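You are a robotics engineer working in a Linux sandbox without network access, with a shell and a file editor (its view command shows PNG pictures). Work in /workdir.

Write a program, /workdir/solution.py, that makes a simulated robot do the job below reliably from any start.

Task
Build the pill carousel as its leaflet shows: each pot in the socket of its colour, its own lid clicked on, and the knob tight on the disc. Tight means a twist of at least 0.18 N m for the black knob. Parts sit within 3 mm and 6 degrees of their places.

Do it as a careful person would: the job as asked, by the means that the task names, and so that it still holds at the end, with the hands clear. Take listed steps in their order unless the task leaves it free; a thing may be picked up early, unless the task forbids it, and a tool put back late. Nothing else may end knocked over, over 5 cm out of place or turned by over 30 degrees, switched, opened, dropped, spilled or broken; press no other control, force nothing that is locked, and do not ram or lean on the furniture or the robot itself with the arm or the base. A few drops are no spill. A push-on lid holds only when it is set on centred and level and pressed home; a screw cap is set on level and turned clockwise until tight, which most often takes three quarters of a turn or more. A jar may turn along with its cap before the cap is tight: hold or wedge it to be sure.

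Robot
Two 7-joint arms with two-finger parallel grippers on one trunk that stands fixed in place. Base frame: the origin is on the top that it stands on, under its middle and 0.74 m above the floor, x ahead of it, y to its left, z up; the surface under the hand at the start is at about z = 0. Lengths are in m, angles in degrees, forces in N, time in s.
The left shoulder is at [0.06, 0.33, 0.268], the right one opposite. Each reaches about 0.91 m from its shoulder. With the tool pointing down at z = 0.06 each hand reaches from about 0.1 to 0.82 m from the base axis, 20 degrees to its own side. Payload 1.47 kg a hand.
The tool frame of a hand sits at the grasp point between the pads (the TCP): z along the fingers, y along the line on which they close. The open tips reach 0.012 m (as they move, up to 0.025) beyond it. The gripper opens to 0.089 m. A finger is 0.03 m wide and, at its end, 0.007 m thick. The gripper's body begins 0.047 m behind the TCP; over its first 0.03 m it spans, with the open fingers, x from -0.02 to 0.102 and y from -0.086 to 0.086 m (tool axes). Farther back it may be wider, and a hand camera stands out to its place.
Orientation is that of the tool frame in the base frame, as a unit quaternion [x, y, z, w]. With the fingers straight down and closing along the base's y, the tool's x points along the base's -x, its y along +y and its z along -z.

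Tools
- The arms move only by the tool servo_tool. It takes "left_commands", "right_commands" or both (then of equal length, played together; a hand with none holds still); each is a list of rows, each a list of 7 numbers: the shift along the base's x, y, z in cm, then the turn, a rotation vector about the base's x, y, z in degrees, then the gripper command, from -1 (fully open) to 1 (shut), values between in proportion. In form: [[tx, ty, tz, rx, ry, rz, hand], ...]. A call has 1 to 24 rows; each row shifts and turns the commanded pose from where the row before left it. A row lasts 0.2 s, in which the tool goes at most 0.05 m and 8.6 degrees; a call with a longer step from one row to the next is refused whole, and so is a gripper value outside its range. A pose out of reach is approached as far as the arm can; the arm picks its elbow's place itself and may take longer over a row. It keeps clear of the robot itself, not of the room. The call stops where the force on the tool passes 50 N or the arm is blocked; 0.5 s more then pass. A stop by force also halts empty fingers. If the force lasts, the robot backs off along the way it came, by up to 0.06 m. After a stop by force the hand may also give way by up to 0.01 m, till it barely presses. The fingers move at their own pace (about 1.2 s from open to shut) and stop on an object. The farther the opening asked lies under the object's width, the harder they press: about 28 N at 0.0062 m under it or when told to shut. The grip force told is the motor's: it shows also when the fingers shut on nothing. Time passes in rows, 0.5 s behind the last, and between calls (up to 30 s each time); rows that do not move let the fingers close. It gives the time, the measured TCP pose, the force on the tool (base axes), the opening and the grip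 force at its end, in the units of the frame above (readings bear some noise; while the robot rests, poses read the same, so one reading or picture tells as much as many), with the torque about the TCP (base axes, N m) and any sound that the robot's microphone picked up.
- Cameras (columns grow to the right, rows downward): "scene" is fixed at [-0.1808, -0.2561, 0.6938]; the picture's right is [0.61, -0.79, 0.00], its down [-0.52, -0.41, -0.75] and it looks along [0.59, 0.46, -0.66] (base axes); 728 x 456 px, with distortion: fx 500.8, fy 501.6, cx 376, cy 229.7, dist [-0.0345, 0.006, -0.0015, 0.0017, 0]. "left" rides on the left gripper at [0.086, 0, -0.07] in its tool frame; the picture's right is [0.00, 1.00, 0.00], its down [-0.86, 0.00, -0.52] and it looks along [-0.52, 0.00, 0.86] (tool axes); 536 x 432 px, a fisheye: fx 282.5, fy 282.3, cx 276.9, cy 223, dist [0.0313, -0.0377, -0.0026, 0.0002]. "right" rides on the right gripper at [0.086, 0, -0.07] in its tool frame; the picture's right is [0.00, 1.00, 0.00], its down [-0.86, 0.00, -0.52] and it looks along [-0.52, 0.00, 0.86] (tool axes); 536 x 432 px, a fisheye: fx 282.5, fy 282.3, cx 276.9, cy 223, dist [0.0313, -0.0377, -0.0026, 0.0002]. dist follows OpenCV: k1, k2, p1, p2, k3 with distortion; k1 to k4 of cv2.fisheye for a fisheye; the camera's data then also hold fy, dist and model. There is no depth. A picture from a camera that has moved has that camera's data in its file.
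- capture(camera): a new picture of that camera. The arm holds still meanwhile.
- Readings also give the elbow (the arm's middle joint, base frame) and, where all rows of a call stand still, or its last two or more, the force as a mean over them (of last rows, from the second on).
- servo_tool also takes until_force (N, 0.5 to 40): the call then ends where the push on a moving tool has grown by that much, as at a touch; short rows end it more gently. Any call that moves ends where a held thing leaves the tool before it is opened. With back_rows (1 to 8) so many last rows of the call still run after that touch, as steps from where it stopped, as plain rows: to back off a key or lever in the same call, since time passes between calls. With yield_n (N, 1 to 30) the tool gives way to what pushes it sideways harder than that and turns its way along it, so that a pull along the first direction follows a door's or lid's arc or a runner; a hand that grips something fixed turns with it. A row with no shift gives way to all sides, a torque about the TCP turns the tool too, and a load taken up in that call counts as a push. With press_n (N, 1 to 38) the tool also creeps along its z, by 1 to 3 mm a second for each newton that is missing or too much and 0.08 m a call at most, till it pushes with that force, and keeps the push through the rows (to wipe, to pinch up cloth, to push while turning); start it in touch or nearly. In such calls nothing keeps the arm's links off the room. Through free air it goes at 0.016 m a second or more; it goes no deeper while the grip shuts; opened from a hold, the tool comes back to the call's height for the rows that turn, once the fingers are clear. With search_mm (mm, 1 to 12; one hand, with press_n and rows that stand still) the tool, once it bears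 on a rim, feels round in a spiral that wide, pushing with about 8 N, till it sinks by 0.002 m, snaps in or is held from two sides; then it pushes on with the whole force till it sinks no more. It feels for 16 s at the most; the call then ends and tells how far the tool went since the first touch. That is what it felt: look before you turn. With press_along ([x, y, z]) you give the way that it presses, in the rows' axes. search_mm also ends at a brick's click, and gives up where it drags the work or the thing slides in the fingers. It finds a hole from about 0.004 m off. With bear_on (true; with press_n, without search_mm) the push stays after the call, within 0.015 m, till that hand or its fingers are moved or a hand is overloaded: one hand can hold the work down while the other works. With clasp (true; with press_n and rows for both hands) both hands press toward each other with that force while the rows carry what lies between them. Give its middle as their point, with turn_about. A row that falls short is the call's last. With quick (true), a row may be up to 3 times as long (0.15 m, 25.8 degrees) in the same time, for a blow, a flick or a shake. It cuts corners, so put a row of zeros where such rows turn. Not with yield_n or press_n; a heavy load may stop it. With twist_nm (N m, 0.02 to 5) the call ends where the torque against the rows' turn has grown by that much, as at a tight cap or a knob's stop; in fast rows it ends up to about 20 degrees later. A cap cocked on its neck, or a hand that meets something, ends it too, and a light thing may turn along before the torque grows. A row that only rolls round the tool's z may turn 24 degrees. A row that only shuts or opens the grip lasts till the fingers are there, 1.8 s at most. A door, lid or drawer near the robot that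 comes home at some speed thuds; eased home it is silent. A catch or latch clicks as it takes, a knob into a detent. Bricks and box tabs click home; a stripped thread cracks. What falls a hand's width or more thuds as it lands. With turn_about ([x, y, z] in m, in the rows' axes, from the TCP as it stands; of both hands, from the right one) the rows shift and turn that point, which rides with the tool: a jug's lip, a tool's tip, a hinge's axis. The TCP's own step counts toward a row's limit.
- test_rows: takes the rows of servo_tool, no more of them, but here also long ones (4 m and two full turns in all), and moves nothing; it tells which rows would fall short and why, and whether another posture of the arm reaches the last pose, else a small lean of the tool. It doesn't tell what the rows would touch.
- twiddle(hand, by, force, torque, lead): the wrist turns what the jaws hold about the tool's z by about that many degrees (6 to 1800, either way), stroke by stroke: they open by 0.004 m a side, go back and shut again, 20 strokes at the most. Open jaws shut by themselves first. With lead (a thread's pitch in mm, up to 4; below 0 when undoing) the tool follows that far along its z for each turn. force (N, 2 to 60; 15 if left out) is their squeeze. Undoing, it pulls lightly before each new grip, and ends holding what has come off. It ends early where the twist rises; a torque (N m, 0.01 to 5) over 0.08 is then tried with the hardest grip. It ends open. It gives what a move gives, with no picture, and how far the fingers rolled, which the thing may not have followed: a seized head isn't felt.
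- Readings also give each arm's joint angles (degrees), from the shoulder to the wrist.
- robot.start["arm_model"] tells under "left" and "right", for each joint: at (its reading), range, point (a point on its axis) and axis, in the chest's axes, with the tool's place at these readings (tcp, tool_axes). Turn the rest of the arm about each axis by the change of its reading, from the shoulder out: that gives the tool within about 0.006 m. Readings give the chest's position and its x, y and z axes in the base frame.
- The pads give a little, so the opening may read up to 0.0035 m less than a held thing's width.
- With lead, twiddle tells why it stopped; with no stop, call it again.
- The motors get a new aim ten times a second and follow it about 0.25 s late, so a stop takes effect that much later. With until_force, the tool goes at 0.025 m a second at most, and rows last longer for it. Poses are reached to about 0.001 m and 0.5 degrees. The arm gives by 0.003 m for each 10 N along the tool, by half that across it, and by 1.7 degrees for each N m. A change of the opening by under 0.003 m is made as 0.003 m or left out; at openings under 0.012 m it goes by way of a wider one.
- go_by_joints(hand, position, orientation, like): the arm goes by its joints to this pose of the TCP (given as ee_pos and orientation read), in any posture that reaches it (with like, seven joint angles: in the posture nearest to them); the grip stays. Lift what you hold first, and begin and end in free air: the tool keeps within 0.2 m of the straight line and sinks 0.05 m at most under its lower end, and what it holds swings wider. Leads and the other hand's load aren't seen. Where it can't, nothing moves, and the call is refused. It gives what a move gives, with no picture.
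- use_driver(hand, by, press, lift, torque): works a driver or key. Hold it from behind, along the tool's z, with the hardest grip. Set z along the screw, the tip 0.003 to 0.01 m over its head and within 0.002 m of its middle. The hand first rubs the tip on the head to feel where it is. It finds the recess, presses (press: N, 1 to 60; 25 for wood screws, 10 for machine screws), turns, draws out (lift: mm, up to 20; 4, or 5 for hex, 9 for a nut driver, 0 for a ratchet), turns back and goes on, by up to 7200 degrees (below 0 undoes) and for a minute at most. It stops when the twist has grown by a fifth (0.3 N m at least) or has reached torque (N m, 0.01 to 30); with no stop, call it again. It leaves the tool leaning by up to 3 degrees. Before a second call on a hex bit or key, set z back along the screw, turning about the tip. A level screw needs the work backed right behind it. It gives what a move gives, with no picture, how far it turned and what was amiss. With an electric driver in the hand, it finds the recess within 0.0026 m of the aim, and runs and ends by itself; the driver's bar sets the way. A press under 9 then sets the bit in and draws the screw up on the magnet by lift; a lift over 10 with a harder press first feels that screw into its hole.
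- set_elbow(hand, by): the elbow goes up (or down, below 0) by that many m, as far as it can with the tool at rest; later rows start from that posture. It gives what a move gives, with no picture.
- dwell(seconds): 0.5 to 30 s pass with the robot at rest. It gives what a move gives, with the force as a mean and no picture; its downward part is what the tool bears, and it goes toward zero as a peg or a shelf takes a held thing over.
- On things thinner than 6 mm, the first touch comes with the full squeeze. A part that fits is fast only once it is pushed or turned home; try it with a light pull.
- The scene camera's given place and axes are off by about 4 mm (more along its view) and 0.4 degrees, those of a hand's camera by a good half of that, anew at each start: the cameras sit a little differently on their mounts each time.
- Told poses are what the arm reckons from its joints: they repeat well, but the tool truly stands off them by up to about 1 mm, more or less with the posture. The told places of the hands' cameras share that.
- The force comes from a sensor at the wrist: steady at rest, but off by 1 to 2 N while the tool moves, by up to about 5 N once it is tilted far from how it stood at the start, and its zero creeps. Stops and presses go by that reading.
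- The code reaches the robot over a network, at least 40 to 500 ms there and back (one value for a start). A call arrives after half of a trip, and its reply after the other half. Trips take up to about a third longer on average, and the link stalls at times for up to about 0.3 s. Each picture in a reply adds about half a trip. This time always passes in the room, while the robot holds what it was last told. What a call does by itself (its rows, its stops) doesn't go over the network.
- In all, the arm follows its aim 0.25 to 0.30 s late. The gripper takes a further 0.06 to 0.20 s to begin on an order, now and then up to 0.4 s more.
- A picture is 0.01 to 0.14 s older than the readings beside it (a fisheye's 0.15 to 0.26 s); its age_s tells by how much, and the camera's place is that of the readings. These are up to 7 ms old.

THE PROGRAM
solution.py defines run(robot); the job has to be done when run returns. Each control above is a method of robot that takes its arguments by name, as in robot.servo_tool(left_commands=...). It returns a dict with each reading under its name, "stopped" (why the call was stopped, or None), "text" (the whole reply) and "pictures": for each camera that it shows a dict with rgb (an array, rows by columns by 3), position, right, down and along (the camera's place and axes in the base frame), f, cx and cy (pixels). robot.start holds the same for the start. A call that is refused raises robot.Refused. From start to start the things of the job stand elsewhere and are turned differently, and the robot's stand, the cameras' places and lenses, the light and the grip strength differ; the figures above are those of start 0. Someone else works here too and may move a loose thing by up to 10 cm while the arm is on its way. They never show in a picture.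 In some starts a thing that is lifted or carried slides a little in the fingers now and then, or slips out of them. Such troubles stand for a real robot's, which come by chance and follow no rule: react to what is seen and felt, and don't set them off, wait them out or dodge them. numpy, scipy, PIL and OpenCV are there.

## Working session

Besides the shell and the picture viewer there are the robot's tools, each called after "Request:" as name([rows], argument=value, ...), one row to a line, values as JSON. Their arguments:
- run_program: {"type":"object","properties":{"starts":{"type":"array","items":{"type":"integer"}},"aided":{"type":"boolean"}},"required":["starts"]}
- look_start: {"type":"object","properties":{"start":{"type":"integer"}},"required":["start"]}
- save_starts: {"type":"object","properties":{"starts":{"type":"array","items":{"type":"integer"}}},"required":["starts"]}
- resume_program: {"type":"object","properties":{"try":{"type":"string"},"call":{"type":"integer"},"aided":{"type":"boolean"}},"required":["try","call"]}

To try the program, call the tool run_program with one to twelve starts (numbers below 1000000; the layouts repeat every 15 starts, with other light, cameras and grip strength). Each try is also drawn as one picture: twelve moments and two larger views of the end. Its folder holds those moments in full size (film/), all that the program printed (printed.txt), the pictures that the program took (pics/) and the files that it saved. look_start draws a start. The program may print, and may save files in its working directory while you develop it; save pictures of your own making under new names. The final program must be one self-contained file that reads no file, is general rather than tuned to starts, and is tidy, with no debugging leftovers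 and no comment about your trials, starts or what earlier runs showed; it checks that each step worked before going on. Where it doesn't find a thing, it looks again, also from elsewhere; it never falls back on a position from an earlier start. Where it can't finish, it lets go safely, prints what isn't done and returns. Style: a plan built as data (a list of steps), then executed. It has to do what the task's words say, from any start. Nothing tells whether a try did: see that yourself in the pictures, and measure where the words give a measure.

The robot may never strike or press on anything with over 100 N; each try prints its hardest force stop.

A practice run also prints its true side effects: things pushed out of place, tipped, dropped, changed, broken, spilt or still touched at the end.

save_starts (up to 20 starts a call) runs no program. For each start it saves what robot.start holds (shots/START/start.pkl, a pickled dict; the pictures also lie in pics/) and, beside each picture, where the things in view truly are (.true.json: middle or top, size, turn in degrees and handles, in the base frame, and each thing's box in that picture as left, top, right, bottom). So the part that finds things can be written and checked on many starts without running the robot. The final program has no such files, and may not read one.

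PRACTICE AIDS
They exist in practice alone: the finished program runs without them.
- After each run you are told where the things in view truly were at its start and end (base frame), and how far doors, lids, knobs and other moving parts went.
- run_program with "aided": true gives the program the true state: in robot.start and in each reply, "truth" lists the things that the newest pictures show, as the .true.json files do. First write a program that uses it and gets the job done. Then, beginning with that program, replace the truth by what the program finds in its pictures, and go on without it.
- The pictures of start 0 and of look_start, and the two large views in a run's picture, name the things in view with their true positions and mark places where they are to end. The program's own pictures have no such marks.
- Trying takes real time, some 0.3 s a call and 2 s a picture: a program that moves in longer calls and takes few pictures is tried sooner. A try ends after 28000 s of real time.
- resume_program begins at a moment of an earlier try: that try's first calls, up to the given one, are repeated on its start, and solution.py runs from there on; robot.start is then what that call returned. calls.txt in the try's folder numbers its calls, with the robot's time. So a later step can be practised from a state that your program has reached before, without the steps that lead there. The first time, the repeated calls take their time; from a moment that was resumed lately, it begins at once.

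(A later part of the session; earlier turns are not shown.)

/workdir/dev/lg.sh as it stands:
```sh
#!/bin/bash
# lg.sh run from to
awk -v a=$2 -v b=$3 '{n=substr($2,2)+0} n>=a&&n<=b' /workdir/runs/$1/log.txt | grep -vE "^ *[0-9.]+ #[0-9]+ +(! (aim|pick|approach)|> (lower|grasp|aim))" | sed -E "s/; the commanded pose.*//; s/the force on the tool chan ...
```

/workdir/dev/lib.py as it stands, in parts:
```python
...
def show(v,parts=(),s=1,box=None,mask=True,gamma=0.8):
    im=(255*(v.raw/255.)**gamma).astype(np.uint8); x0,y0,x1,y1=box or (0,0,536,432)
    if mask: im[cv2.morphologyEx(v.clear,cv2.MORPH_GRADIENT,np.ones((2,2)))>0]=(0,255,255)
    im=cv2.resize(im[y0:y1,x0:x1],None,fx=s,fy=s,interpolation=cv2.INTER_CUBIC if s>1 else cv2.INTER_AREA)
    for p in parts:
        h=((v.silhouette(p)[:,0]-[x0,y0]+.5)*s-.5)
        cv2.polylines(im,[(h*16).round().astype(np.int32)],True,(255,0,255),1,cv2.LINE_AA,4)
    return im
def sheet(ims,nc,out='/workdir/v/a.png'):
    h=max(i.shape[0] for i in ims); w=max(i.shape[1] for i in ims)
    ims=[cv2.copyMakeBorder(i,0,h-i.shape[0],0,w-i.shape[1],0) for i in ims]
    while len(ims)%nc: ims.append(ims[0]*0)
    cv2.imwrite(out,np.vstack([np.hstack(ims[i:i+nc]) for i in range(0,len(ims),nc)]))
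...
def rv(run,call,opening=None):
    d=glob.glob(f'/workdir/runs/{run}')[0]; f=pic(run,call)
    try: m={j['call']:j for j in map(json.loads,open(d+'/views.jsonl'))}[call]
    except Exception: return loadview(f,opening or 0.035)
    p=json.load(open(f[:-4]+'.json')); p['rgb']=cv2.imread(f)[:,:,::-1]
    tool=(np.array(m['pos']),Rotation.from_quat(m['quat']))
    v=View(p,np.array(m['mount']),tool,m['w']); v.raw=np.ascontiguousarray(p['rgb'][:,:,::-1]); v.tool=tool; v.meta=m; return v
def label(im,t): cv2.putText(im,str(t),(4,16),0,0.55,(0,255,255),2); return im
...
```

Request:
run_program(starts=[17,16,23,24,25,26,28,29], aided=true)

```text
start 17: the program ran to its end; ended at 943 s after 509 calls; force stops 0; side effects: none; picture: runs/020_start17/film.png
truly, at the start (base frame, m): carousel base middle [0.232, 0.333, 0.041], turned -75.0 degrees; red pill pot middle [0.106, 0.495, 0.018], turned 8.0 degrees; orange pill pot middle [0.173, 0.509, 0.018], turned 103.0 degrees; yellow pill pot middle [0.297, 0.515, 0.018], turned -159.0 degrees; green pill pot middle [0.02, 0.416, 0.018], turned 125.0 degrees; teal pill pot middle [0.0, 0.57, 0.018], turned 74.0 degrees; blue pill pot middle [0.035, 0.206, 0.018], turned -164.0 degrees; purple pill pot middle [0.272, 0.583, 0.018], turned 50.0 degrees; grey locking disc middle [0.137, 0.607, 0.009], turned -176.0 degrees; red pot lid middle [0.406, 0.028, 0.006], turned 28.0 degrees; orange pot lid middle [0.15, 0.074, 0.006], turned 176.0 degrees; yellow pot lid middle [0.315, 0.054, 0.006], turned 172.0 degrees; green pot lid middle [0.162, 0.16, 0.006], turned -120.0 degrees; teal pot lid middle [0.426, 0.144, 0.006], turned -46.0 degrees; blue pot lid middle [0.352, 0.152, 0.006],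 turned -56.0 degrees; purple pot lid middle [0.146, -0.045, 0.006], turned 35.0 degrees
truly, at the end (base frame, m): carousel base middle [0.272, 0.332, 0.041], turned -72.0 degrees; orange pill pot middle [0.327, 0.295, 0.03], turned 10.0 degrees; yellow pill pot middle [0.277, 0.266, 0.03], turned 10.0 degrees; green pill pot middle [0.224, 0.287, 0.03], turned 179.0 degrees; teal pill pot middle [0.207, 0.342, 0.03], turned 104.0 degrees; blue pill pot middle [0.239, 0.389, 0.03], turned 76.0 degrees; purple pill pot middle [0.296, 0.394, 0.03], turned 34.0 degrees; grey locking disc middle [0.273, 0.332, 0.061], turned 109.0 degrees; red pot lid middle [0.335, 0.352, 0.045], turned -170.0 degrees; orange pot lid middle [0.327, 0.295, 0.045], turned 127.0 degrees; yellow pot lid middle [0.277, 0.266, 0.045], turned 139.0 degrees; green pot lid middle [0.224, 0.287, 0.045], turned 109.0 degrees; teal pot lid middle [0.207, 0.342, 0.045], turned 141.0 degrees; blue pot lid middle [0.239, 0.389, 0.045], turned 97.0 degrees; purple pot lid middle [0.296, 0.394, 0.045], turned -152.0 degrees; black knob middle [0.272, 0.332, 0.08], turned -27.0 degrees
The carousel is built.
sim 943 s, real 858 s, cpu 28, calls 509

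start 16: the program ran to its end; ended at 917 s after 489 calls; force stops 0; side effects: none; picture: runs/020_start16/film.png
truly, at the start (base frame, m): carousel base middle [0.375, 0.24, 0.041], turned -91.0 degrees; red pill pot middle [0.184, 0.372, 0.018], turned 18.0 degrees; orange pill pot middle [0.485, 0.58, 0.018], turned 12.0 degrees; yellow pill pot middle [0.196, 0.255, 0.018], turned 161.0 degrees; green pill pot middle [0.393, 0.488, 0.018], turned -176.0 degrees; teal pill pot middle [0.296, 0.47, 0.018], turned 151.0 degrees; blue pill pot middle [0.314, 0.622, 0.018], turned 170.0 degrees; purple pill pot middle [0.329, 0.403, 0.018], turned -44.0 degrees; grey locking disc middle [0.181, 0.575, 0.009], turned 60.0 degrees; red pot lid middle [0.21, 0.168, 0.006], turned -138.0 degrees; orange pot lid middle [0.366, 0.039, 0.006], turned 80.0 degrees; yellow pot lid middle [0.436, 0.089, 0.006], turned -4.0 degrees; green pot lid middle [0.369, -0.058, 0.006], turned -145.0 degrees; teal pot lid middle [0.453, -0.032, 0.006], turned -157.0 degrees; blue pot lid middle [0.072, 0.097, 0.006], turned -137.0 degrees; purple pot lid middle [0.218, 0.075, 0.006], turned -25.0 degrees
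truly, at the end (base frame, m): carousel base middle [0.375, 0.24, 0.041], turned -91.0 degrees; grey locking disc middle [0.376, 0.24, 0.061], turned -19.0 degrees; red pot lid middle [0.441, 0.239, 0.045], turned -105.0 degrees; orange pot lid middle [0.416, 0.189, 0.045], turned 57.0 degrees; yellow pot lid middle [0.36, 0.176, 0.045], turned 166.0 degrees; green pot lid middle [0.316, 0.212, 0.045], turned -52.0 degrees; teal pot lid middle [0.316, 0.269, 0.045], turned -98.0 degrees; blue pot lid middle [0.361, 0.305, 0.045], turned -176.0 degrees; purple pot lid middle [0.417, 0.291, 0.045], turned 27.0 degrees; black knob middle [0.375, 0.24, 0.08], turned -94.0 degrees; yellow air filter middle [0.274, -0.348, 0.011], turned -91.0 degrees; white mouthpiece middle [0.252, -0.284, 0.018], turned -106.0 degrees; nebuliser compressor middle [0.382, -0.211, 0.046], turned -91.0 degrees; nebuliser top middle [0.247, -0.212, 0.023], turned -91.0 degrees; nebuliser leaflet middle [0.61, -0.256, 0.133], turned -91.0 degrees; medicine cup middle [0.254, -0.138, 0.029], turned -91.0 degrees
#272 Could not click the green lid on: stopped in row 5 (left hand): the held thing left the tool; the comman
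The carousel is built.
sim 917 s, real 790 s, cpu 29, calls 489

start 23: the program ran to its end; ended at 844 s after 453 calls; force stops 0; side effects: none; picture: runs/020_start23/film.png
truly, at the start (base frame, m): carousel base middle [0.384, 0.185, 0.041], turned -100.0 degrees; red pill pot middle [0.17, 0.401, 0.018], turned -92.0 degrees; orange pill pot middle [0.397, 0.355, 0.018], turned 154.0 degrees; yellow pill pot middle [0.227, 0.385, 0.018], turned 166.0 degrees; green pill pot middle [0.506, 0.39, 0.018], turned 59.0 degrees; teal pill pot middle [0.55, 0.513, 0.018], turned -8.0 degrees; blue pill pot middle [0.203, 0.262, 0.018], turned -16.0 degrees; purple pill pot middle [0.456, 0.56, 0.018], turned -174.0 degrees; grey locking disc middle [0.273, 0.563, 0.009], turned 30.0 degrees; red pot lid middle [0.428, -0.002, 0.006], turned 8.0 degrees; orange pot lid middle [0.202, 0.123, 0.006], turned 82.0 degrees; yellow pot lid middle [0.337, -0.029, 0.006], turned -167.0 degrees; green pot lid middle [0.342, -0.106, 0.006], turned 86.0 degrees; teal pot lid middle [0.184, -0.11, 0.006], turned -90.0 degrees; blue pot lid middle [0.491, -0.066, 0.006], turned 175.0 degrees; purple pot lid middle [0.168, 0.026, 0.006], turned 122.0 degrees
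truly, at the end (base frame, m): carousel base middle [0.383, 0.185, 0.041], turned -100.0 degrees; orange pill pot middle [0.415, 0.127, 0.03], turned 105.0 degrees; yellow pill pot middle [0.358, 0.123, 0.03], turned 52.0 degrees; green pill pot middle [0.32, 0.166, 0.03], turned 49.0 degrees; teal pill pot middle [0.33, 0.222, 0.03], turned -51.0 degrees; grey locking disc middle [0.383, 0.185, 0.061], turned -42.0 degrees; red pot lid middle [0.448, 0.174, 0.045], turned 73.0 degrees; orange pot lid middle [0.415, 0.127, 0.045], turned 108.0 degrees; yellow pot lid middle [0.358, 0.123, 0.045], turned -135.0 degrees; green pot lid middle [0.32, 0.166, 0.045], turned 122.0 degrees; teal pot lid middle [0.33, 0.222, 0.045], turned -38.0 degrees; blue pot lid middle [0.379, 0.251, 0.045], turned -34.0 degrees; purple pot lid middle [0.432, 0.229, 0.045], turned 178.0 degrees; black knob middle [0.383, 0.185, 0.08], turned 32.0 degrees; nebuliser compressor middle [0.346, -0.276, 0.046], turned -100.0 degrees; nebuliser leaflet middle [0.565, -0.353, 0.133], turned -100.0 degrees
The carousel is built.
sim 844 s, real 751 s, cpu 26, calls 453

start 24: the program ran to its end; ended at 1095 s after 596 calls; force stops 0; side effects: none; picture: runs/020_start24/film.png
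truly, at the start (base frame, m): carousel base middle [0.342, 0.291, 0.041], turned -93.0 degrees; red pill pot middle [0.184, 0.357, 0.018], turned -100.0 degrees; orange pill pot middle [0.335, 0.58, 0.018], turned 21.0 degrees; yellow pill pot middle [0.198, 0.436, 0.018], turned 13.0 degrees; green pill pot middle [0.125, 0.518, 0.018], turned -179.0 degrees; teal pill pot middle [0.17, 0.288, 0.018], turned -50.0 degrees; blue pill pot middle [0.29, 0.496, 0.018], turned -118.0 degrees; purple pill pot middle [0.469, 0.426, 0.018], turned 88.0 degrees; grey locking disc middle [0.449, 0.6, 0.009], turned 77.0 degrees; red pot lid middle [0.391, 0.063, 0.006], turned -90.0 degrees; orange pot lid middle [0.359, -0.085, 0.006], turned 92.0 degrees; yellow pot lid middle [0.303, 0.052, 0.006], turned -171.0 degrees; green pot lid middle [0.124, 0.196, 0.006], turned -67.0 degrees; teal pot lid middle [0.23, 0.051, 0.006], turned -108.0 degrees; blue pot lid middle [0.436, -0.015, 0.006], turned -140.0 degrees; purple pot lid middle [0.101, 0.094, 0.006], turned -23.0 degrees
truly, at the end (base frame, m): carousel base middle [0.342, 0.291, 0.041], turned -93.0 degrees; red pill pot middle [0.408, 0.288, 0.03], turned -119.0 degrees; orange pill pot middle [0.381, 0.237, 0.03], turned -38.0 degrees; yellow pill pot middle [0.325, 0.227, 0.03], turned -77.0 degrees; green pill pot middle [0.282, 0.265, 0.03], turned 93.0 degrees; teal pill pot middle [0.284, 0.322, 0.03], turned -32.0 degrees; grey locking disc middle [0.341, 0.291, 0.061], turned 34.0 degrees; red pot lid middle [0.408, 0.288, 0.045], turned -58.0 degrees; orange pot lid middle [0.381, 0.237, 0.045], turned 55.0 degrees; yellow pot lid middle [0.325, 0.227, 0.045], turned -143.0 degrees; green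 pot lid middle [0.282, 0.265, 0.045], turned -20.0 degrees; teal pot lid middle [0.284, 0.322, 0.045], turned -52.0 degrees; blue pot lid middle [0.33, 0.356, 0.045], turned 44.0 degrees; purple pot lid middle [0.385, 0.341, 0.045], turned 103.0 degrees; black knob middle [0.342, 0.291, 0.08], turned 175.0 degrees; nebuliser leaflet middle [0.554, -0.276, 0.133], turned -96.0 degrees
#459 Could not put the disc on the post: there is no pose to look from
The carousel is built.
sim 1095 s, real 900 s, cpu 46, calls 596

start 25: the program ran to its end; ended at 384 s after 262 calls; force stops 0; side effects: none; picture: runs/020_start25/film.png
truly, at the start (base frame, m): carousel base middle [0.347, 0.236, 0.041], turned -96.0 degrees; red pill pot middle [0.48, 0.402, 0.018], turned -169.0 degrees; orange pill pot middle [0.197, 0.284, 0.018], turned 56.0 degrees; yellow pill pot middle [0.178, 0.088, 0.018], turned 148.0 degrees; green pill pot middle [0.352, 0.455, 0.018], turned -164.0 degrees; teal pill pot middle [0.149, 0.166, 0.018], turned -104.0 degrees; blue pill pot middle [0.43, 0.523, 0.018], turned -28.0 degrees; purple pill pot middle [0.158, 0.366, 0.018], turned -163.0 degrees; grey locking disc middle [0.263, 0.63, 0.009], turned -27.0 degrees; red pot lid middle [0.35, -0.074, 0.006], turned -33.0 degrees; orange pot lid middle [0.243, 0.006, 0.006], turned 27.0 degrees; yellow pot lid middle [0.422, -0.067, 0.006], turned 92.0 degrees; green pot lid middle [0.441, 0.018, 0.006], turned 90.0 degrees; teal pot lid middle [0.354, 0.043, 0.006], turned -97.0 degrees; blue pot lid middle [0.292, 0.075, 0.006], turned 111.0 degrees; black knob middle [0.492, 0.277, 0.011], turned 70.0 degrees
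truly, at the end (base frame, m): carousel base middle [0.348, 0.236, 0.041], turned -96.0 degrees; red pill pot middle [0.413, 0.229, 0.03], turned 120.0 degrees; orange pill pot middle [0.383, 0.18, 0.03], turned 4.0 degrees; yellow pill pot middle [0.326, 0.173, 0.03], turned -179.0 degrees; green pill pot middle [0.286, 0.214, 0.03], turned 145.0 degrees; teal pill pot middle [0.291, 0.271, 0.03], turned -103.0 degrees; blue pill pot middle [0.34, 0.301, 0.03], turned -33.0 degrees; purple pill pot middle [0.394, 0.283, 0.03], turned 166.0 degrees; grey locking disc middle [0.263, 0.63, 0.009], turned -27.0 degrees; red pot lid middle [0.413, 0.229, 0.045], turned -10.0 degrees; orange pot lid middle [0.383, 0.18, 0.045], turned 62.0 degrees; yellow pot lid middle [0.422, -0.067, 0.006], turned 92.0 degrees; green pot lid middle [0.441, 0.018, 0.006], turned 90.0 degrees; teal pot lid middle [0.354, 0.043, 0.006], turned -97.0 degrees; blue pot lid middle [0.292, 0.075, 0.006], turned 111.0 degrees; purple pot lid middle [0.046, 0.1, 0.006], turned 8.0 degrees
#250 Could not click the yellow lid on: out of reach
#253 Could not click the yellow lid on: out of reach
#255 Could not recover: out of reach
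#257 Could not recover: out of reach
#259 Could not recover: out of reach
#261 Could not recover: out of reach
#262 Could not draw the hand back: out of reach
Not done: click the yellow lid on; click the green lid on; click the teal lid on; click the blue lid on; click the purple lid on; see that the lids are in place; turn the base as it stood; put the disc on the post; see that the disc is in place; set the knob on the stud; screw the knob tight
sim 384 s, real 313 s, cpu 19, calls 262

start 26: the program ran to its end; ended at 906 s after 482 calls; force stops 0; side effects: none; picture: runs/020_start26/film.png
truly, at the start (base frame, m): carousel base middle [0.364, 0.2, 0.041], turned -101.0 degrees; red pill pot middle [0.546, 0.506, 0.018], turned -104.0 degrees; orange pill pot middle [0.465, 0.37, 0.018], turned 89.0 degrees; yellow pill pot middle [0.113, 0.124, 0.018], turned -128.0 degrees; green pill pot middle [0.522, 0.425, 0.018], turned -108.0 degrees; teal pill pot middle [0.133, 0.237, 0.018], turned -54.0 degrees; blue pill pot middle [0.285, 0.415, 0.018], turned 115.0 degrees; purple pill pot middle [0.272, 0.531, 0.018], turned 136.0 degrees; grey locking disc middle [0.415, 0.516, 0.009], turned -72.0 degrees; red pot lid middle [0.258, 0.027, 0.006], turned -57.0 degrees; orange pot lid middle [0.133, 0.043, 0.006], turned -20.0 degrees; yellow pot lid middle [0.335, 0.019, 0.006], turned 30.0 degrees; green pot lid middle [0.239, 0.355, 0.006], turned 163.0 degrees; teal pot lid middle [0.418, -0.009, 0.006], turned -44.0 degrees; blue pot lid middle [0.307, -0.077, 0.006], turned -88.0 degrees; purple pot lid middle [0.367, 0.354, 0.006], turned 124.0 degrees
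truly, at the end (base frame, m): carousel base middle [0.358, 0.198, 0.041], turned -103.0 degrees; red pill pot middle [0.422, 0.183, 0.03], turned -87.0 degrees; orange pill pot middle [0.387, 0.138, 0.03], turned 53.0 degrees; yellow pill pot middle [0.33, 0.139, 0.03], turned -89.0 degrees; green pill pot middle [0.294, 0.184, 0.03], turned -154.0 degrees; teal pill pot middle [0.307, 0.239, 0.03], turned -20.0 degrees; grey locking disc middle [0.359, 0.198, 0.061], turned -129.0 degrees; red pot lid middle [0.423, 0.183, 0.046], turned -9.0 degrees; orange pot lid middle [0.387, 0.138, 0.045], turned 9.0 degrees; yellow pot lid middle [0.33, 0.139, 0.045], turned 42.0 degrees; green pot lid middle [0.294, 0.184, 0.045], turned 166.0 degrees; teal pot lid middle [0.307, 0.239, 0.045], turned -51.0 degrees; blue pot lid middle [0.358, 0.264, 0.045], turned -44.0 degrees; purple pot lid middle [0.41, 0.239, 0.045], turned 149.0 degrees; black knob middle [0.358, 0.198, 0.08], turned 125.0 degrees; nebuliser leaflet middle [0.531, -0.342, 0.133], turned -101.0 degrees
#303 Could not click the blue lid on: stopped in row 2 (left hand): the held thing left the tool; the comman
The carousel is built.
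sim 906 s, real 845 s, cpu 28, calls 482

start 28: the program ran to its end; ended at 820 s after 454 calls; force stops 0; side effects: none; picture: runs/020_start28/film.png
truly, at the start (base frame, m): carousel base middle [0.328, 0.258, 0.041], turned -96.0 degrees; red pill pot middle [0.191, 0.377, 0.018], turned 132.0 degrees; orange pill pot middle [0.432, 0.102, 0.018], turned 91.0 degrees; yellow pill pot middle [0.42, 0.451, 0.018], turned -10.0 degrees; green pill pot middle [0.083, 0.467, 0.018], turned 146.0 degrees; teal pill pot middle [0.39, 0.587, 0.018], turned 109.0 degrees; blue pill pot middle [0.338, 0.428, 0.018], turned 87.0 degrees; purple pill pot middle [0.474, 0.533, 0.018], turned 149.0 degrees; grey locking disc middle [0.266, 0.613, 0.009], turned 128.0 degrees; red pot lid middle [0.458, 0.023, 0.006], turned -65.0 degrees; orange pot lid middle [0.132, 0.094, 0.006], turned 144.0 degrees; yellow pot lid middle [0.336, 0.019, 0.006], turned -107.0 degrees; green pot lid middle [0.235, 0.111, 0.006], turned -111.0 degrees; teal pot lid middle [0.167, -0.007, 0.006], turned -83.0 degrees; blue pot lid middle [0.282, -0.046, 0.006], turned 102.0 degrees; purple pot lid middle [0.343, 0.094, 0.006], turned -144.0 degrees
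truly, at the end (base frame, m): carousel base middle [0.328, 0.259, 0.041], turned -96.0 degrees; blue pill pot middle [0.32, 0.324, 0.03], turned 63.0 degrees; purple pill pot middle [0.374, 0.306, 0.03], turned 133.0 degrees; grey locking disc middle [0.328, 0.258, 0.061], turned 59.0 degrees; red pot lid middle [0.393, 0.252, 0.045], turned -41.0 degrees; orange pot lid middle [0.362, 0.203, 0.045], turned -165.0 degrees; yellow pot lid middle [0.306, 0.196, 0.045], turned -73.0 degrees; green pot lid middle [0.265, 0.236, 0.045], turned -83.0 degrees; teal pot lid middle [0.271, 0.294, 0.045], turned -21.0 degrees; blue pot lid middle [0.32, 0.324, 0.045], turned 25.0 degrees; purple pot lid middle [0.374, 0.306, 0.045], turned -108.0 degrees; black knob middle [0.328, 0.259, 0.081], turned -142.0 degrees; nebuliser leaflet middle [0.543, -0.267, 0.133], turned -96.0 degrees; nebuliser compressor middle [0.32, -0.203, 0.046], turned -96.0 degrees; yellow air filter middle [0.201, -0.332, 0.011], turned -96.0 degrees; white mouthpiece middle [0.184, -0.266, 0.018], turned -111.0 degrees
The carousel is built.
sim 820 s, real 736 s, cpu 27, calls 454

start 29: the program ran to its end; ended at 1064 s after 483 calls; force stops 0; side effects: none; picture: runs/020_start29/film.png
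truly, at the start (base frame, m): carousel base middle [0.387, 0.234, 0.041], turned -92.0 degrees; red pill pot middle [0.199, 0.294, 0.018], turned 88.0 degrees; orange pill pot middle [0.243, 0.489, 0.018], turned 153.0 degrees; yellow pill pot middle [0.322, 0.614, 0.018], turned 95.0 degrees; green pill pot middle [0.486, 0.402, 0.018], turned 90.0 degrees; teal pill pot middle [0.272, 0.42, 0.018], turned -6.0 degrees; blue pill pot middle [0.178, 0.405, 0.018], turned -30.0 degrees; purple pill pot middle [0.352, 0.413, 0.018], turned 152.0 degrees; grey locking disc middle [0.429, 0.569, 0.009], turned -74.0 degrees; red pot lid middle [0.362, 0.07, 0.006], turned 41.0 degrees; orange pot lid middle [0.27, 0.075, 0.006], turned 147.0 degrees; yellow pot lid middle [0.347, -0.062, 0.006], turned -154.0 degrees; green pot lid middle [0.112, 0.217, 0.006], turned -153.0 degrees; teal pot lid middle [0.452, 0.001, 0.006], turned -113.0 degrees; blue pot lid middle [0.125, -0.06, 0.006], turned 29.0 degrees; purple pot lid middle [0.418, -0.112, 0.006], turned -3.0 degrees
truly, at the end (base frame, m): carousel base middle [0.384, 0.237, 0.041], turned -92.0 degrees; orange pill pot middle [0.424, 0.184, 0.03], turned 90.0 degrees; yellow pill pot middle [0.367, 0.173, 0.03], turned 51.0 degrees; green pill pot middle [0.323, 0.211, 0.03], turned 158.0 degrees; teal pill pot middle [0.326, 0.268, 0.03], turned -41.0 degrees; grey locking disc middle [0.384, 0.236, 0.061], turned -124.0 degrees; red pot lid middle [0.45, 0.234, 0.045], turned 68.0 degrees; orange pot lid middle [0.424, 0.184, 0.045], turned 175.0 degrees; yellow pot lid middle [0.367, 0.173, 0.045], turned 142.0 degrees; green pot lid middle [0.323, 0.211, 0.045], turned -38.0 degrees; teal pot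 lid middle [0.326, 0.268, 0.045], turned -116.0 degrees; blue pot lid middle [0.372, 0.302, 0.045], turned 89.0 degrees; purple pot lid middle [0.428, 0.287, 0.045], turned 132.0 degrees; black knob middle [0.384, 0.237, 0.081], turned 92.0 degrees; nebuliser leaflet middle [0.54, -0.315, 0.133], turned -100.0 degrees; nebuliser compressor middle [0.321, -0.237, 0.046], turned -100.0 degrees
The carousel is built.
sim 1064 s, real 933 s, cpu 28, calls 483
```

```bash
cd /workdir && sed -i 's/s\/,View\/\/;/s\/,View\/\/; s\/head pan,tilt: \\[[^]]*\\]( \\|)?\/\/; s\/left hand out of reach,approached as far as the arm can\/SHORT\/;/' dev/lg.sh; dev/lg.sh 020_start25 246 257 300 | grep -v "^ *[0-9.]* #[0-9]* !"; echo; dev/lg.sh 020_start24 420 560 170 | grep -E "study|> search|> pick|measure |! search|traces|< approach None" | cut -c1-170
```

```text
 366.7 #247 . servo 13 [0.3739,-0.0369,0.0544] F [-0.5,-0.5,-1.0] Tz 0.08 w 0.0636 0.1 ez 0.3282 
 366.7 #247 < approach [ 0.4142 -0.063 0.0271 -32.5593 60. ] [(0,7.1)] [-47.976 0.529 0.027 15.417 60. ] J[-53 -74 114 154 -4 -53 80]
 366.7 #248 . capture 
 366.7 #248 fit [-4.97 4.5 -0.11 0. 0. 0. ] 1.00
 366.7 #248 < measure yellow lid@[ 0.4267 -0.071 -0. ] = [-0.005 0.0045 -0. ] 
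 366.7 #249 . test left hand would fall short: row 1,2,3,4 (row 1: the arm would meet the robot's body; short by 0.015 m and 0.0 degrees; another posture of the arm reaches the last pose)
 366.7 #249 > gauge [ 0.4218 -0.0665 0.0057]
 366.7 #249 < gauge = False 
 368.2 #250 . servo 24 [0.3796,-0.0182,0.056] F [-0.6,-0.3,-1.1] Tz 0.06 w 0.0636 0.1 ez 0.3219 SHORT: row 1 (row 1: the arm would meet the robot's body; short by 0.019 m and 2.0 degrees)
 368.2 #250 > recover 
 369.5 #251 . servo 1 [0.3797,-0.0182,0.056] F [-0.6,-0.3,-1.1] Tz 0.05 w 0.0716 0.1 ez 0.3219 
 371.0 #252 . servo 4 [0.3574,-0.0054,0.0711] F [-0.4,-0.4,-1.0] Tz 0.06 w 0.0716 0.0 ez 0.3511 
 371.0 #252 > fit_lid yellow lid@[ 0.4218 -0.0665 -0. ]
 371.0 #252 > seat yellow lid@[ 0.4218 -0.0665 -0. ]
 371.0 #252 > pick yellow lid@[ 0.4218 -0.0665 -0. ],15.0000
 371.0 #252 > gauge [ 0.4218 -0.0665 0.0057]
 371.0 #252 < gauge = False 
 374.1 #253 . servo 24 [0.3768,0.1491,0.0897] F [-0.5,-0.3,-1.2] Tz 0.03 w 0.0636 0.1 ez 0.5359 SHORT: row 5 (row 5: the arm would meet the robot's body; short by 0.04 m and 5.0 degrees)
 374.1 #253 > recover 
 375.2 #254 . servo 1 [0.3768,0.149,0.0899] F [-0.4,-0.3,-1.0] Tz 0.04 w 0.0716 0.1 ez 0.5359 
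 376.7 #255 . servo 4 [0.3645,0.1515,0.1005] F [-0.6,-0.3,-1.1] Tz 0.02 w 0.0716 0.0 ez 0.5459 SHORT: row 2 (row 2: the arm would meet the robot's body; short by 0.01 m and 0.0 degrees)
 376.7 #255 > recover 
 378.0 #256 . servo 1 [0.3646,0.1517,0.1002] F [-0.5,-0.3,-1.3] Tz 0.03 w 0.0796 0.0 ez 0.546 
 378.9 #257 . servo 4 [0.3636,0.1515,0.1001] F [-0.4,-0.2,-0.9] Tz 0.02 w 0.0796 0.0 ez 0.546 SHORT: row 1 (row 1: the arm would meet the robot's body; short by 0.014 m and 0.0 degrees)
 378.9 #257 > recover 

 671.5 #424 < study grey disc@None,[0.268 0.304 0.0022] = False TRUE ([0.449,0.6,0.009],0,'')
 698.6 #441 < study grey disc@None,[0.3 0.344 0.0022] = False TRUE ([0.449,0.6,0.009],0,'')
 717.2 #452 < study grey disc@None,[0.128 0.792 0.0022] = False TRUE ([0.449,0.6,0.009],0,'')
 731.1 #459 < approach None 
 731.1 #459 ! study Trouble('there is no pose to look from')
 731.1 #459 ! search Trouble('there is no pose to look from')
 732.5 #460 > pick grey disc@None,90.0000
 732.5 #460 > search grey disc@None,[0.3423 0.2918 0. ]
 746.3 #472 < study grey disc@None,[0.266 0.288 0.0022] = False TRUE ([0.449,0.6,0.009],0,'')
 758.9 #481 < study grey disc@None,[0.3423 0.2918 0.02 ] = False TRUE ([0.449,0.6,0.009],0,'')
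 779.6 #493 < study grey disc@None,[0.36 0.22 0.0022] = False TRUE ([0.449,0.6,0.009],0,'')
 801.7 #506 < study grey disc@None,[0.448 0.598 0.0022] = True middle [0.4489 0.6006 0.0022] tilt 0 az 0 TRUE ([0.449,0.6,0.009],0,'')
 805.5 #509 < measure grey disc@[0.4489 0.6006 0. ] = [-0.0001 0.0002 0. ] 
 839.1 #530 > pick black knob@[0.4728 0.1949 0. ],-90.0000
 852.0 #540 < measure black knob@[0.4728 0.1949 0. ] = [ 0.0044 -0.0049 -0. ] 
 871.9 #550 > pick black knob@[0.41 0.12 0. ],-90.0000
```

```bash
cd /workdir && dev/lg.sh 020_start25 228 246 250 | grep -E "approach|test|gauge" ; dev/lg.sh 020_start24 380 424 170 | grep -E "study|> search|> pick|measure |! search|< approach None"; dev/lg.sh 020_start24 0 45 170 | grep -c capture; python - <<'E'
import cv2,glob
fs=sorted(glob.glob('/workdir/runs/020_start25/film/*.png')); print(fs[-3:])
im=cv2.imread('/workdir/runs/020_start25/film.png'); cv2.imwrite('/workdir/v/a.png',im[400:1000,0:1280])
E
```

```text
 346.0 #232 < approach [ 0.3839 0.18 0.0665 35.1495 0. ] [(0,0.2)] [-24.85 0.357 0.066 60. 0. ] J[-15 -9 41 151 10 37 52]
 352.8 #237 > gauge [ 0.4267 -0.071 0.0057]
 355.6 #239 < approach [ 0.3505 -0.0469 0.27 -22.3814 13. ] [(0,0.6)] [-52.381 0.476 0.27 30. 13. ] J[ 3 -13 49 122 4 55 27]
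 360.7 #245 < gauge = True 
 617.9 #388 < measure grey disc@[0.446 0.596 0. ] = None 
 617.9 #388 > search grey disc@[0.446 0.596 0. ],[0.446 0.596 0.0022]
 637.7 #403 < study grey disc@None,[0.45 0.6 0.0022] = False TRUE ([0.449,0.6,0.009],0,'')
 659.7 #415 < study grey disc@None,[0.36 0.224 0.0022] = False TRUE ([0.449,0.6,0.009],0,'')
 671.5 #424 < study grey disc@None,[0.268 0.304 0.0022] = False TRUE ([0.449,0.6,0.009],0,'')
16
['/workdir/runs/020_start25/film/09_261s.png', '/workdir/runs/020_start25/film/10_311s.png', '/workdir/runs/020_start25/film/11_384s.png']
```

View /workdir/v/a.png

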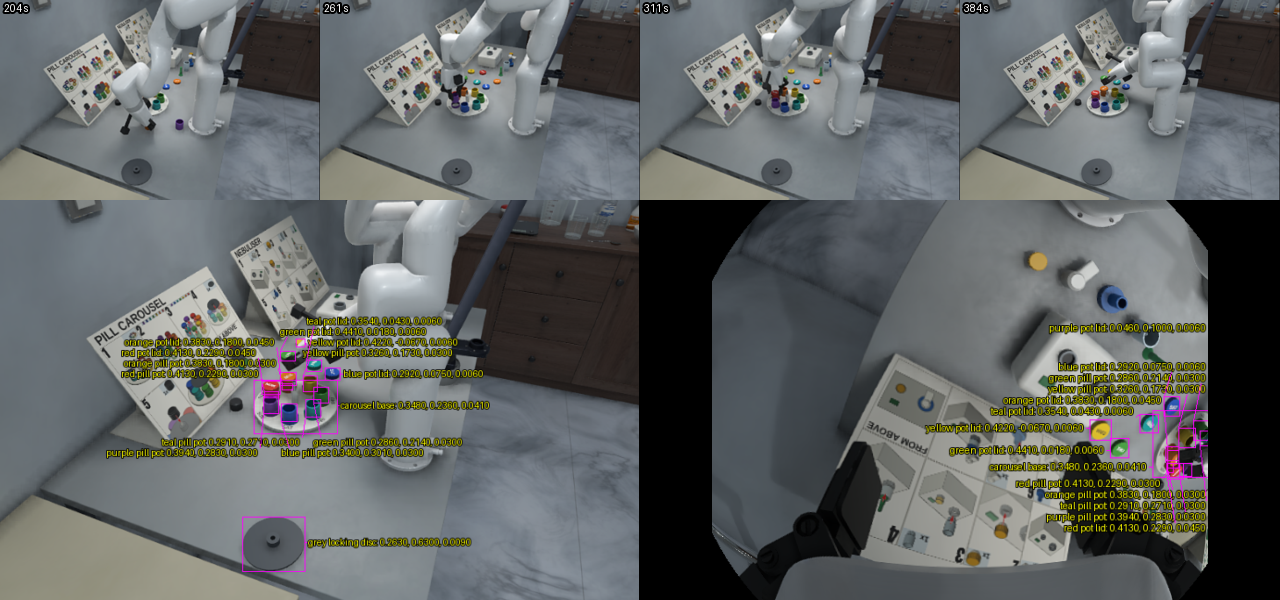

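```bash
cd /workdir; dev/lg.sh 020_start24 386 403 170 | grep -E " fit |likely"; dev/lg.sh 020_start24 504 509 170 | grep -E " fit "; cd dev; cat >> lib.py <<'E'
def caps(run): return [int(l.split()[0]) for l in open(glob.glob(f'/workdir/runs/{run}')[0]+'/calls.txt') if 'capture' in l]
E
cat > t15.py <<'E'
from lib import *
r='020_start24'; cs=[388]+[c for c in caps(r) if c<=403][-3:]
sheet([label(show(rv(r,c),[],1,(60,40,480,380),False),c) for c in cs],2)
E
python t15.py
```

```text
 617.9 #388 fit [4.18 2.03 0.39 0. 0. 0. ] 0.59
 637.7 #403 likely -79.72 tilt 80
 637.7 #403 likely -100.28 tilt 100
 637.7 #403 fit [ 0.56 -1.36 0.84 7.48 10.86 12.22] 0.04
 801.7 #506 fit [-0.89 0.77 0.43 -6.01 -4.23 3.45] 0.91
 805.5 #509 fit [-0.09 0.17 0.36 0. 0. 0. ] 1.00
```

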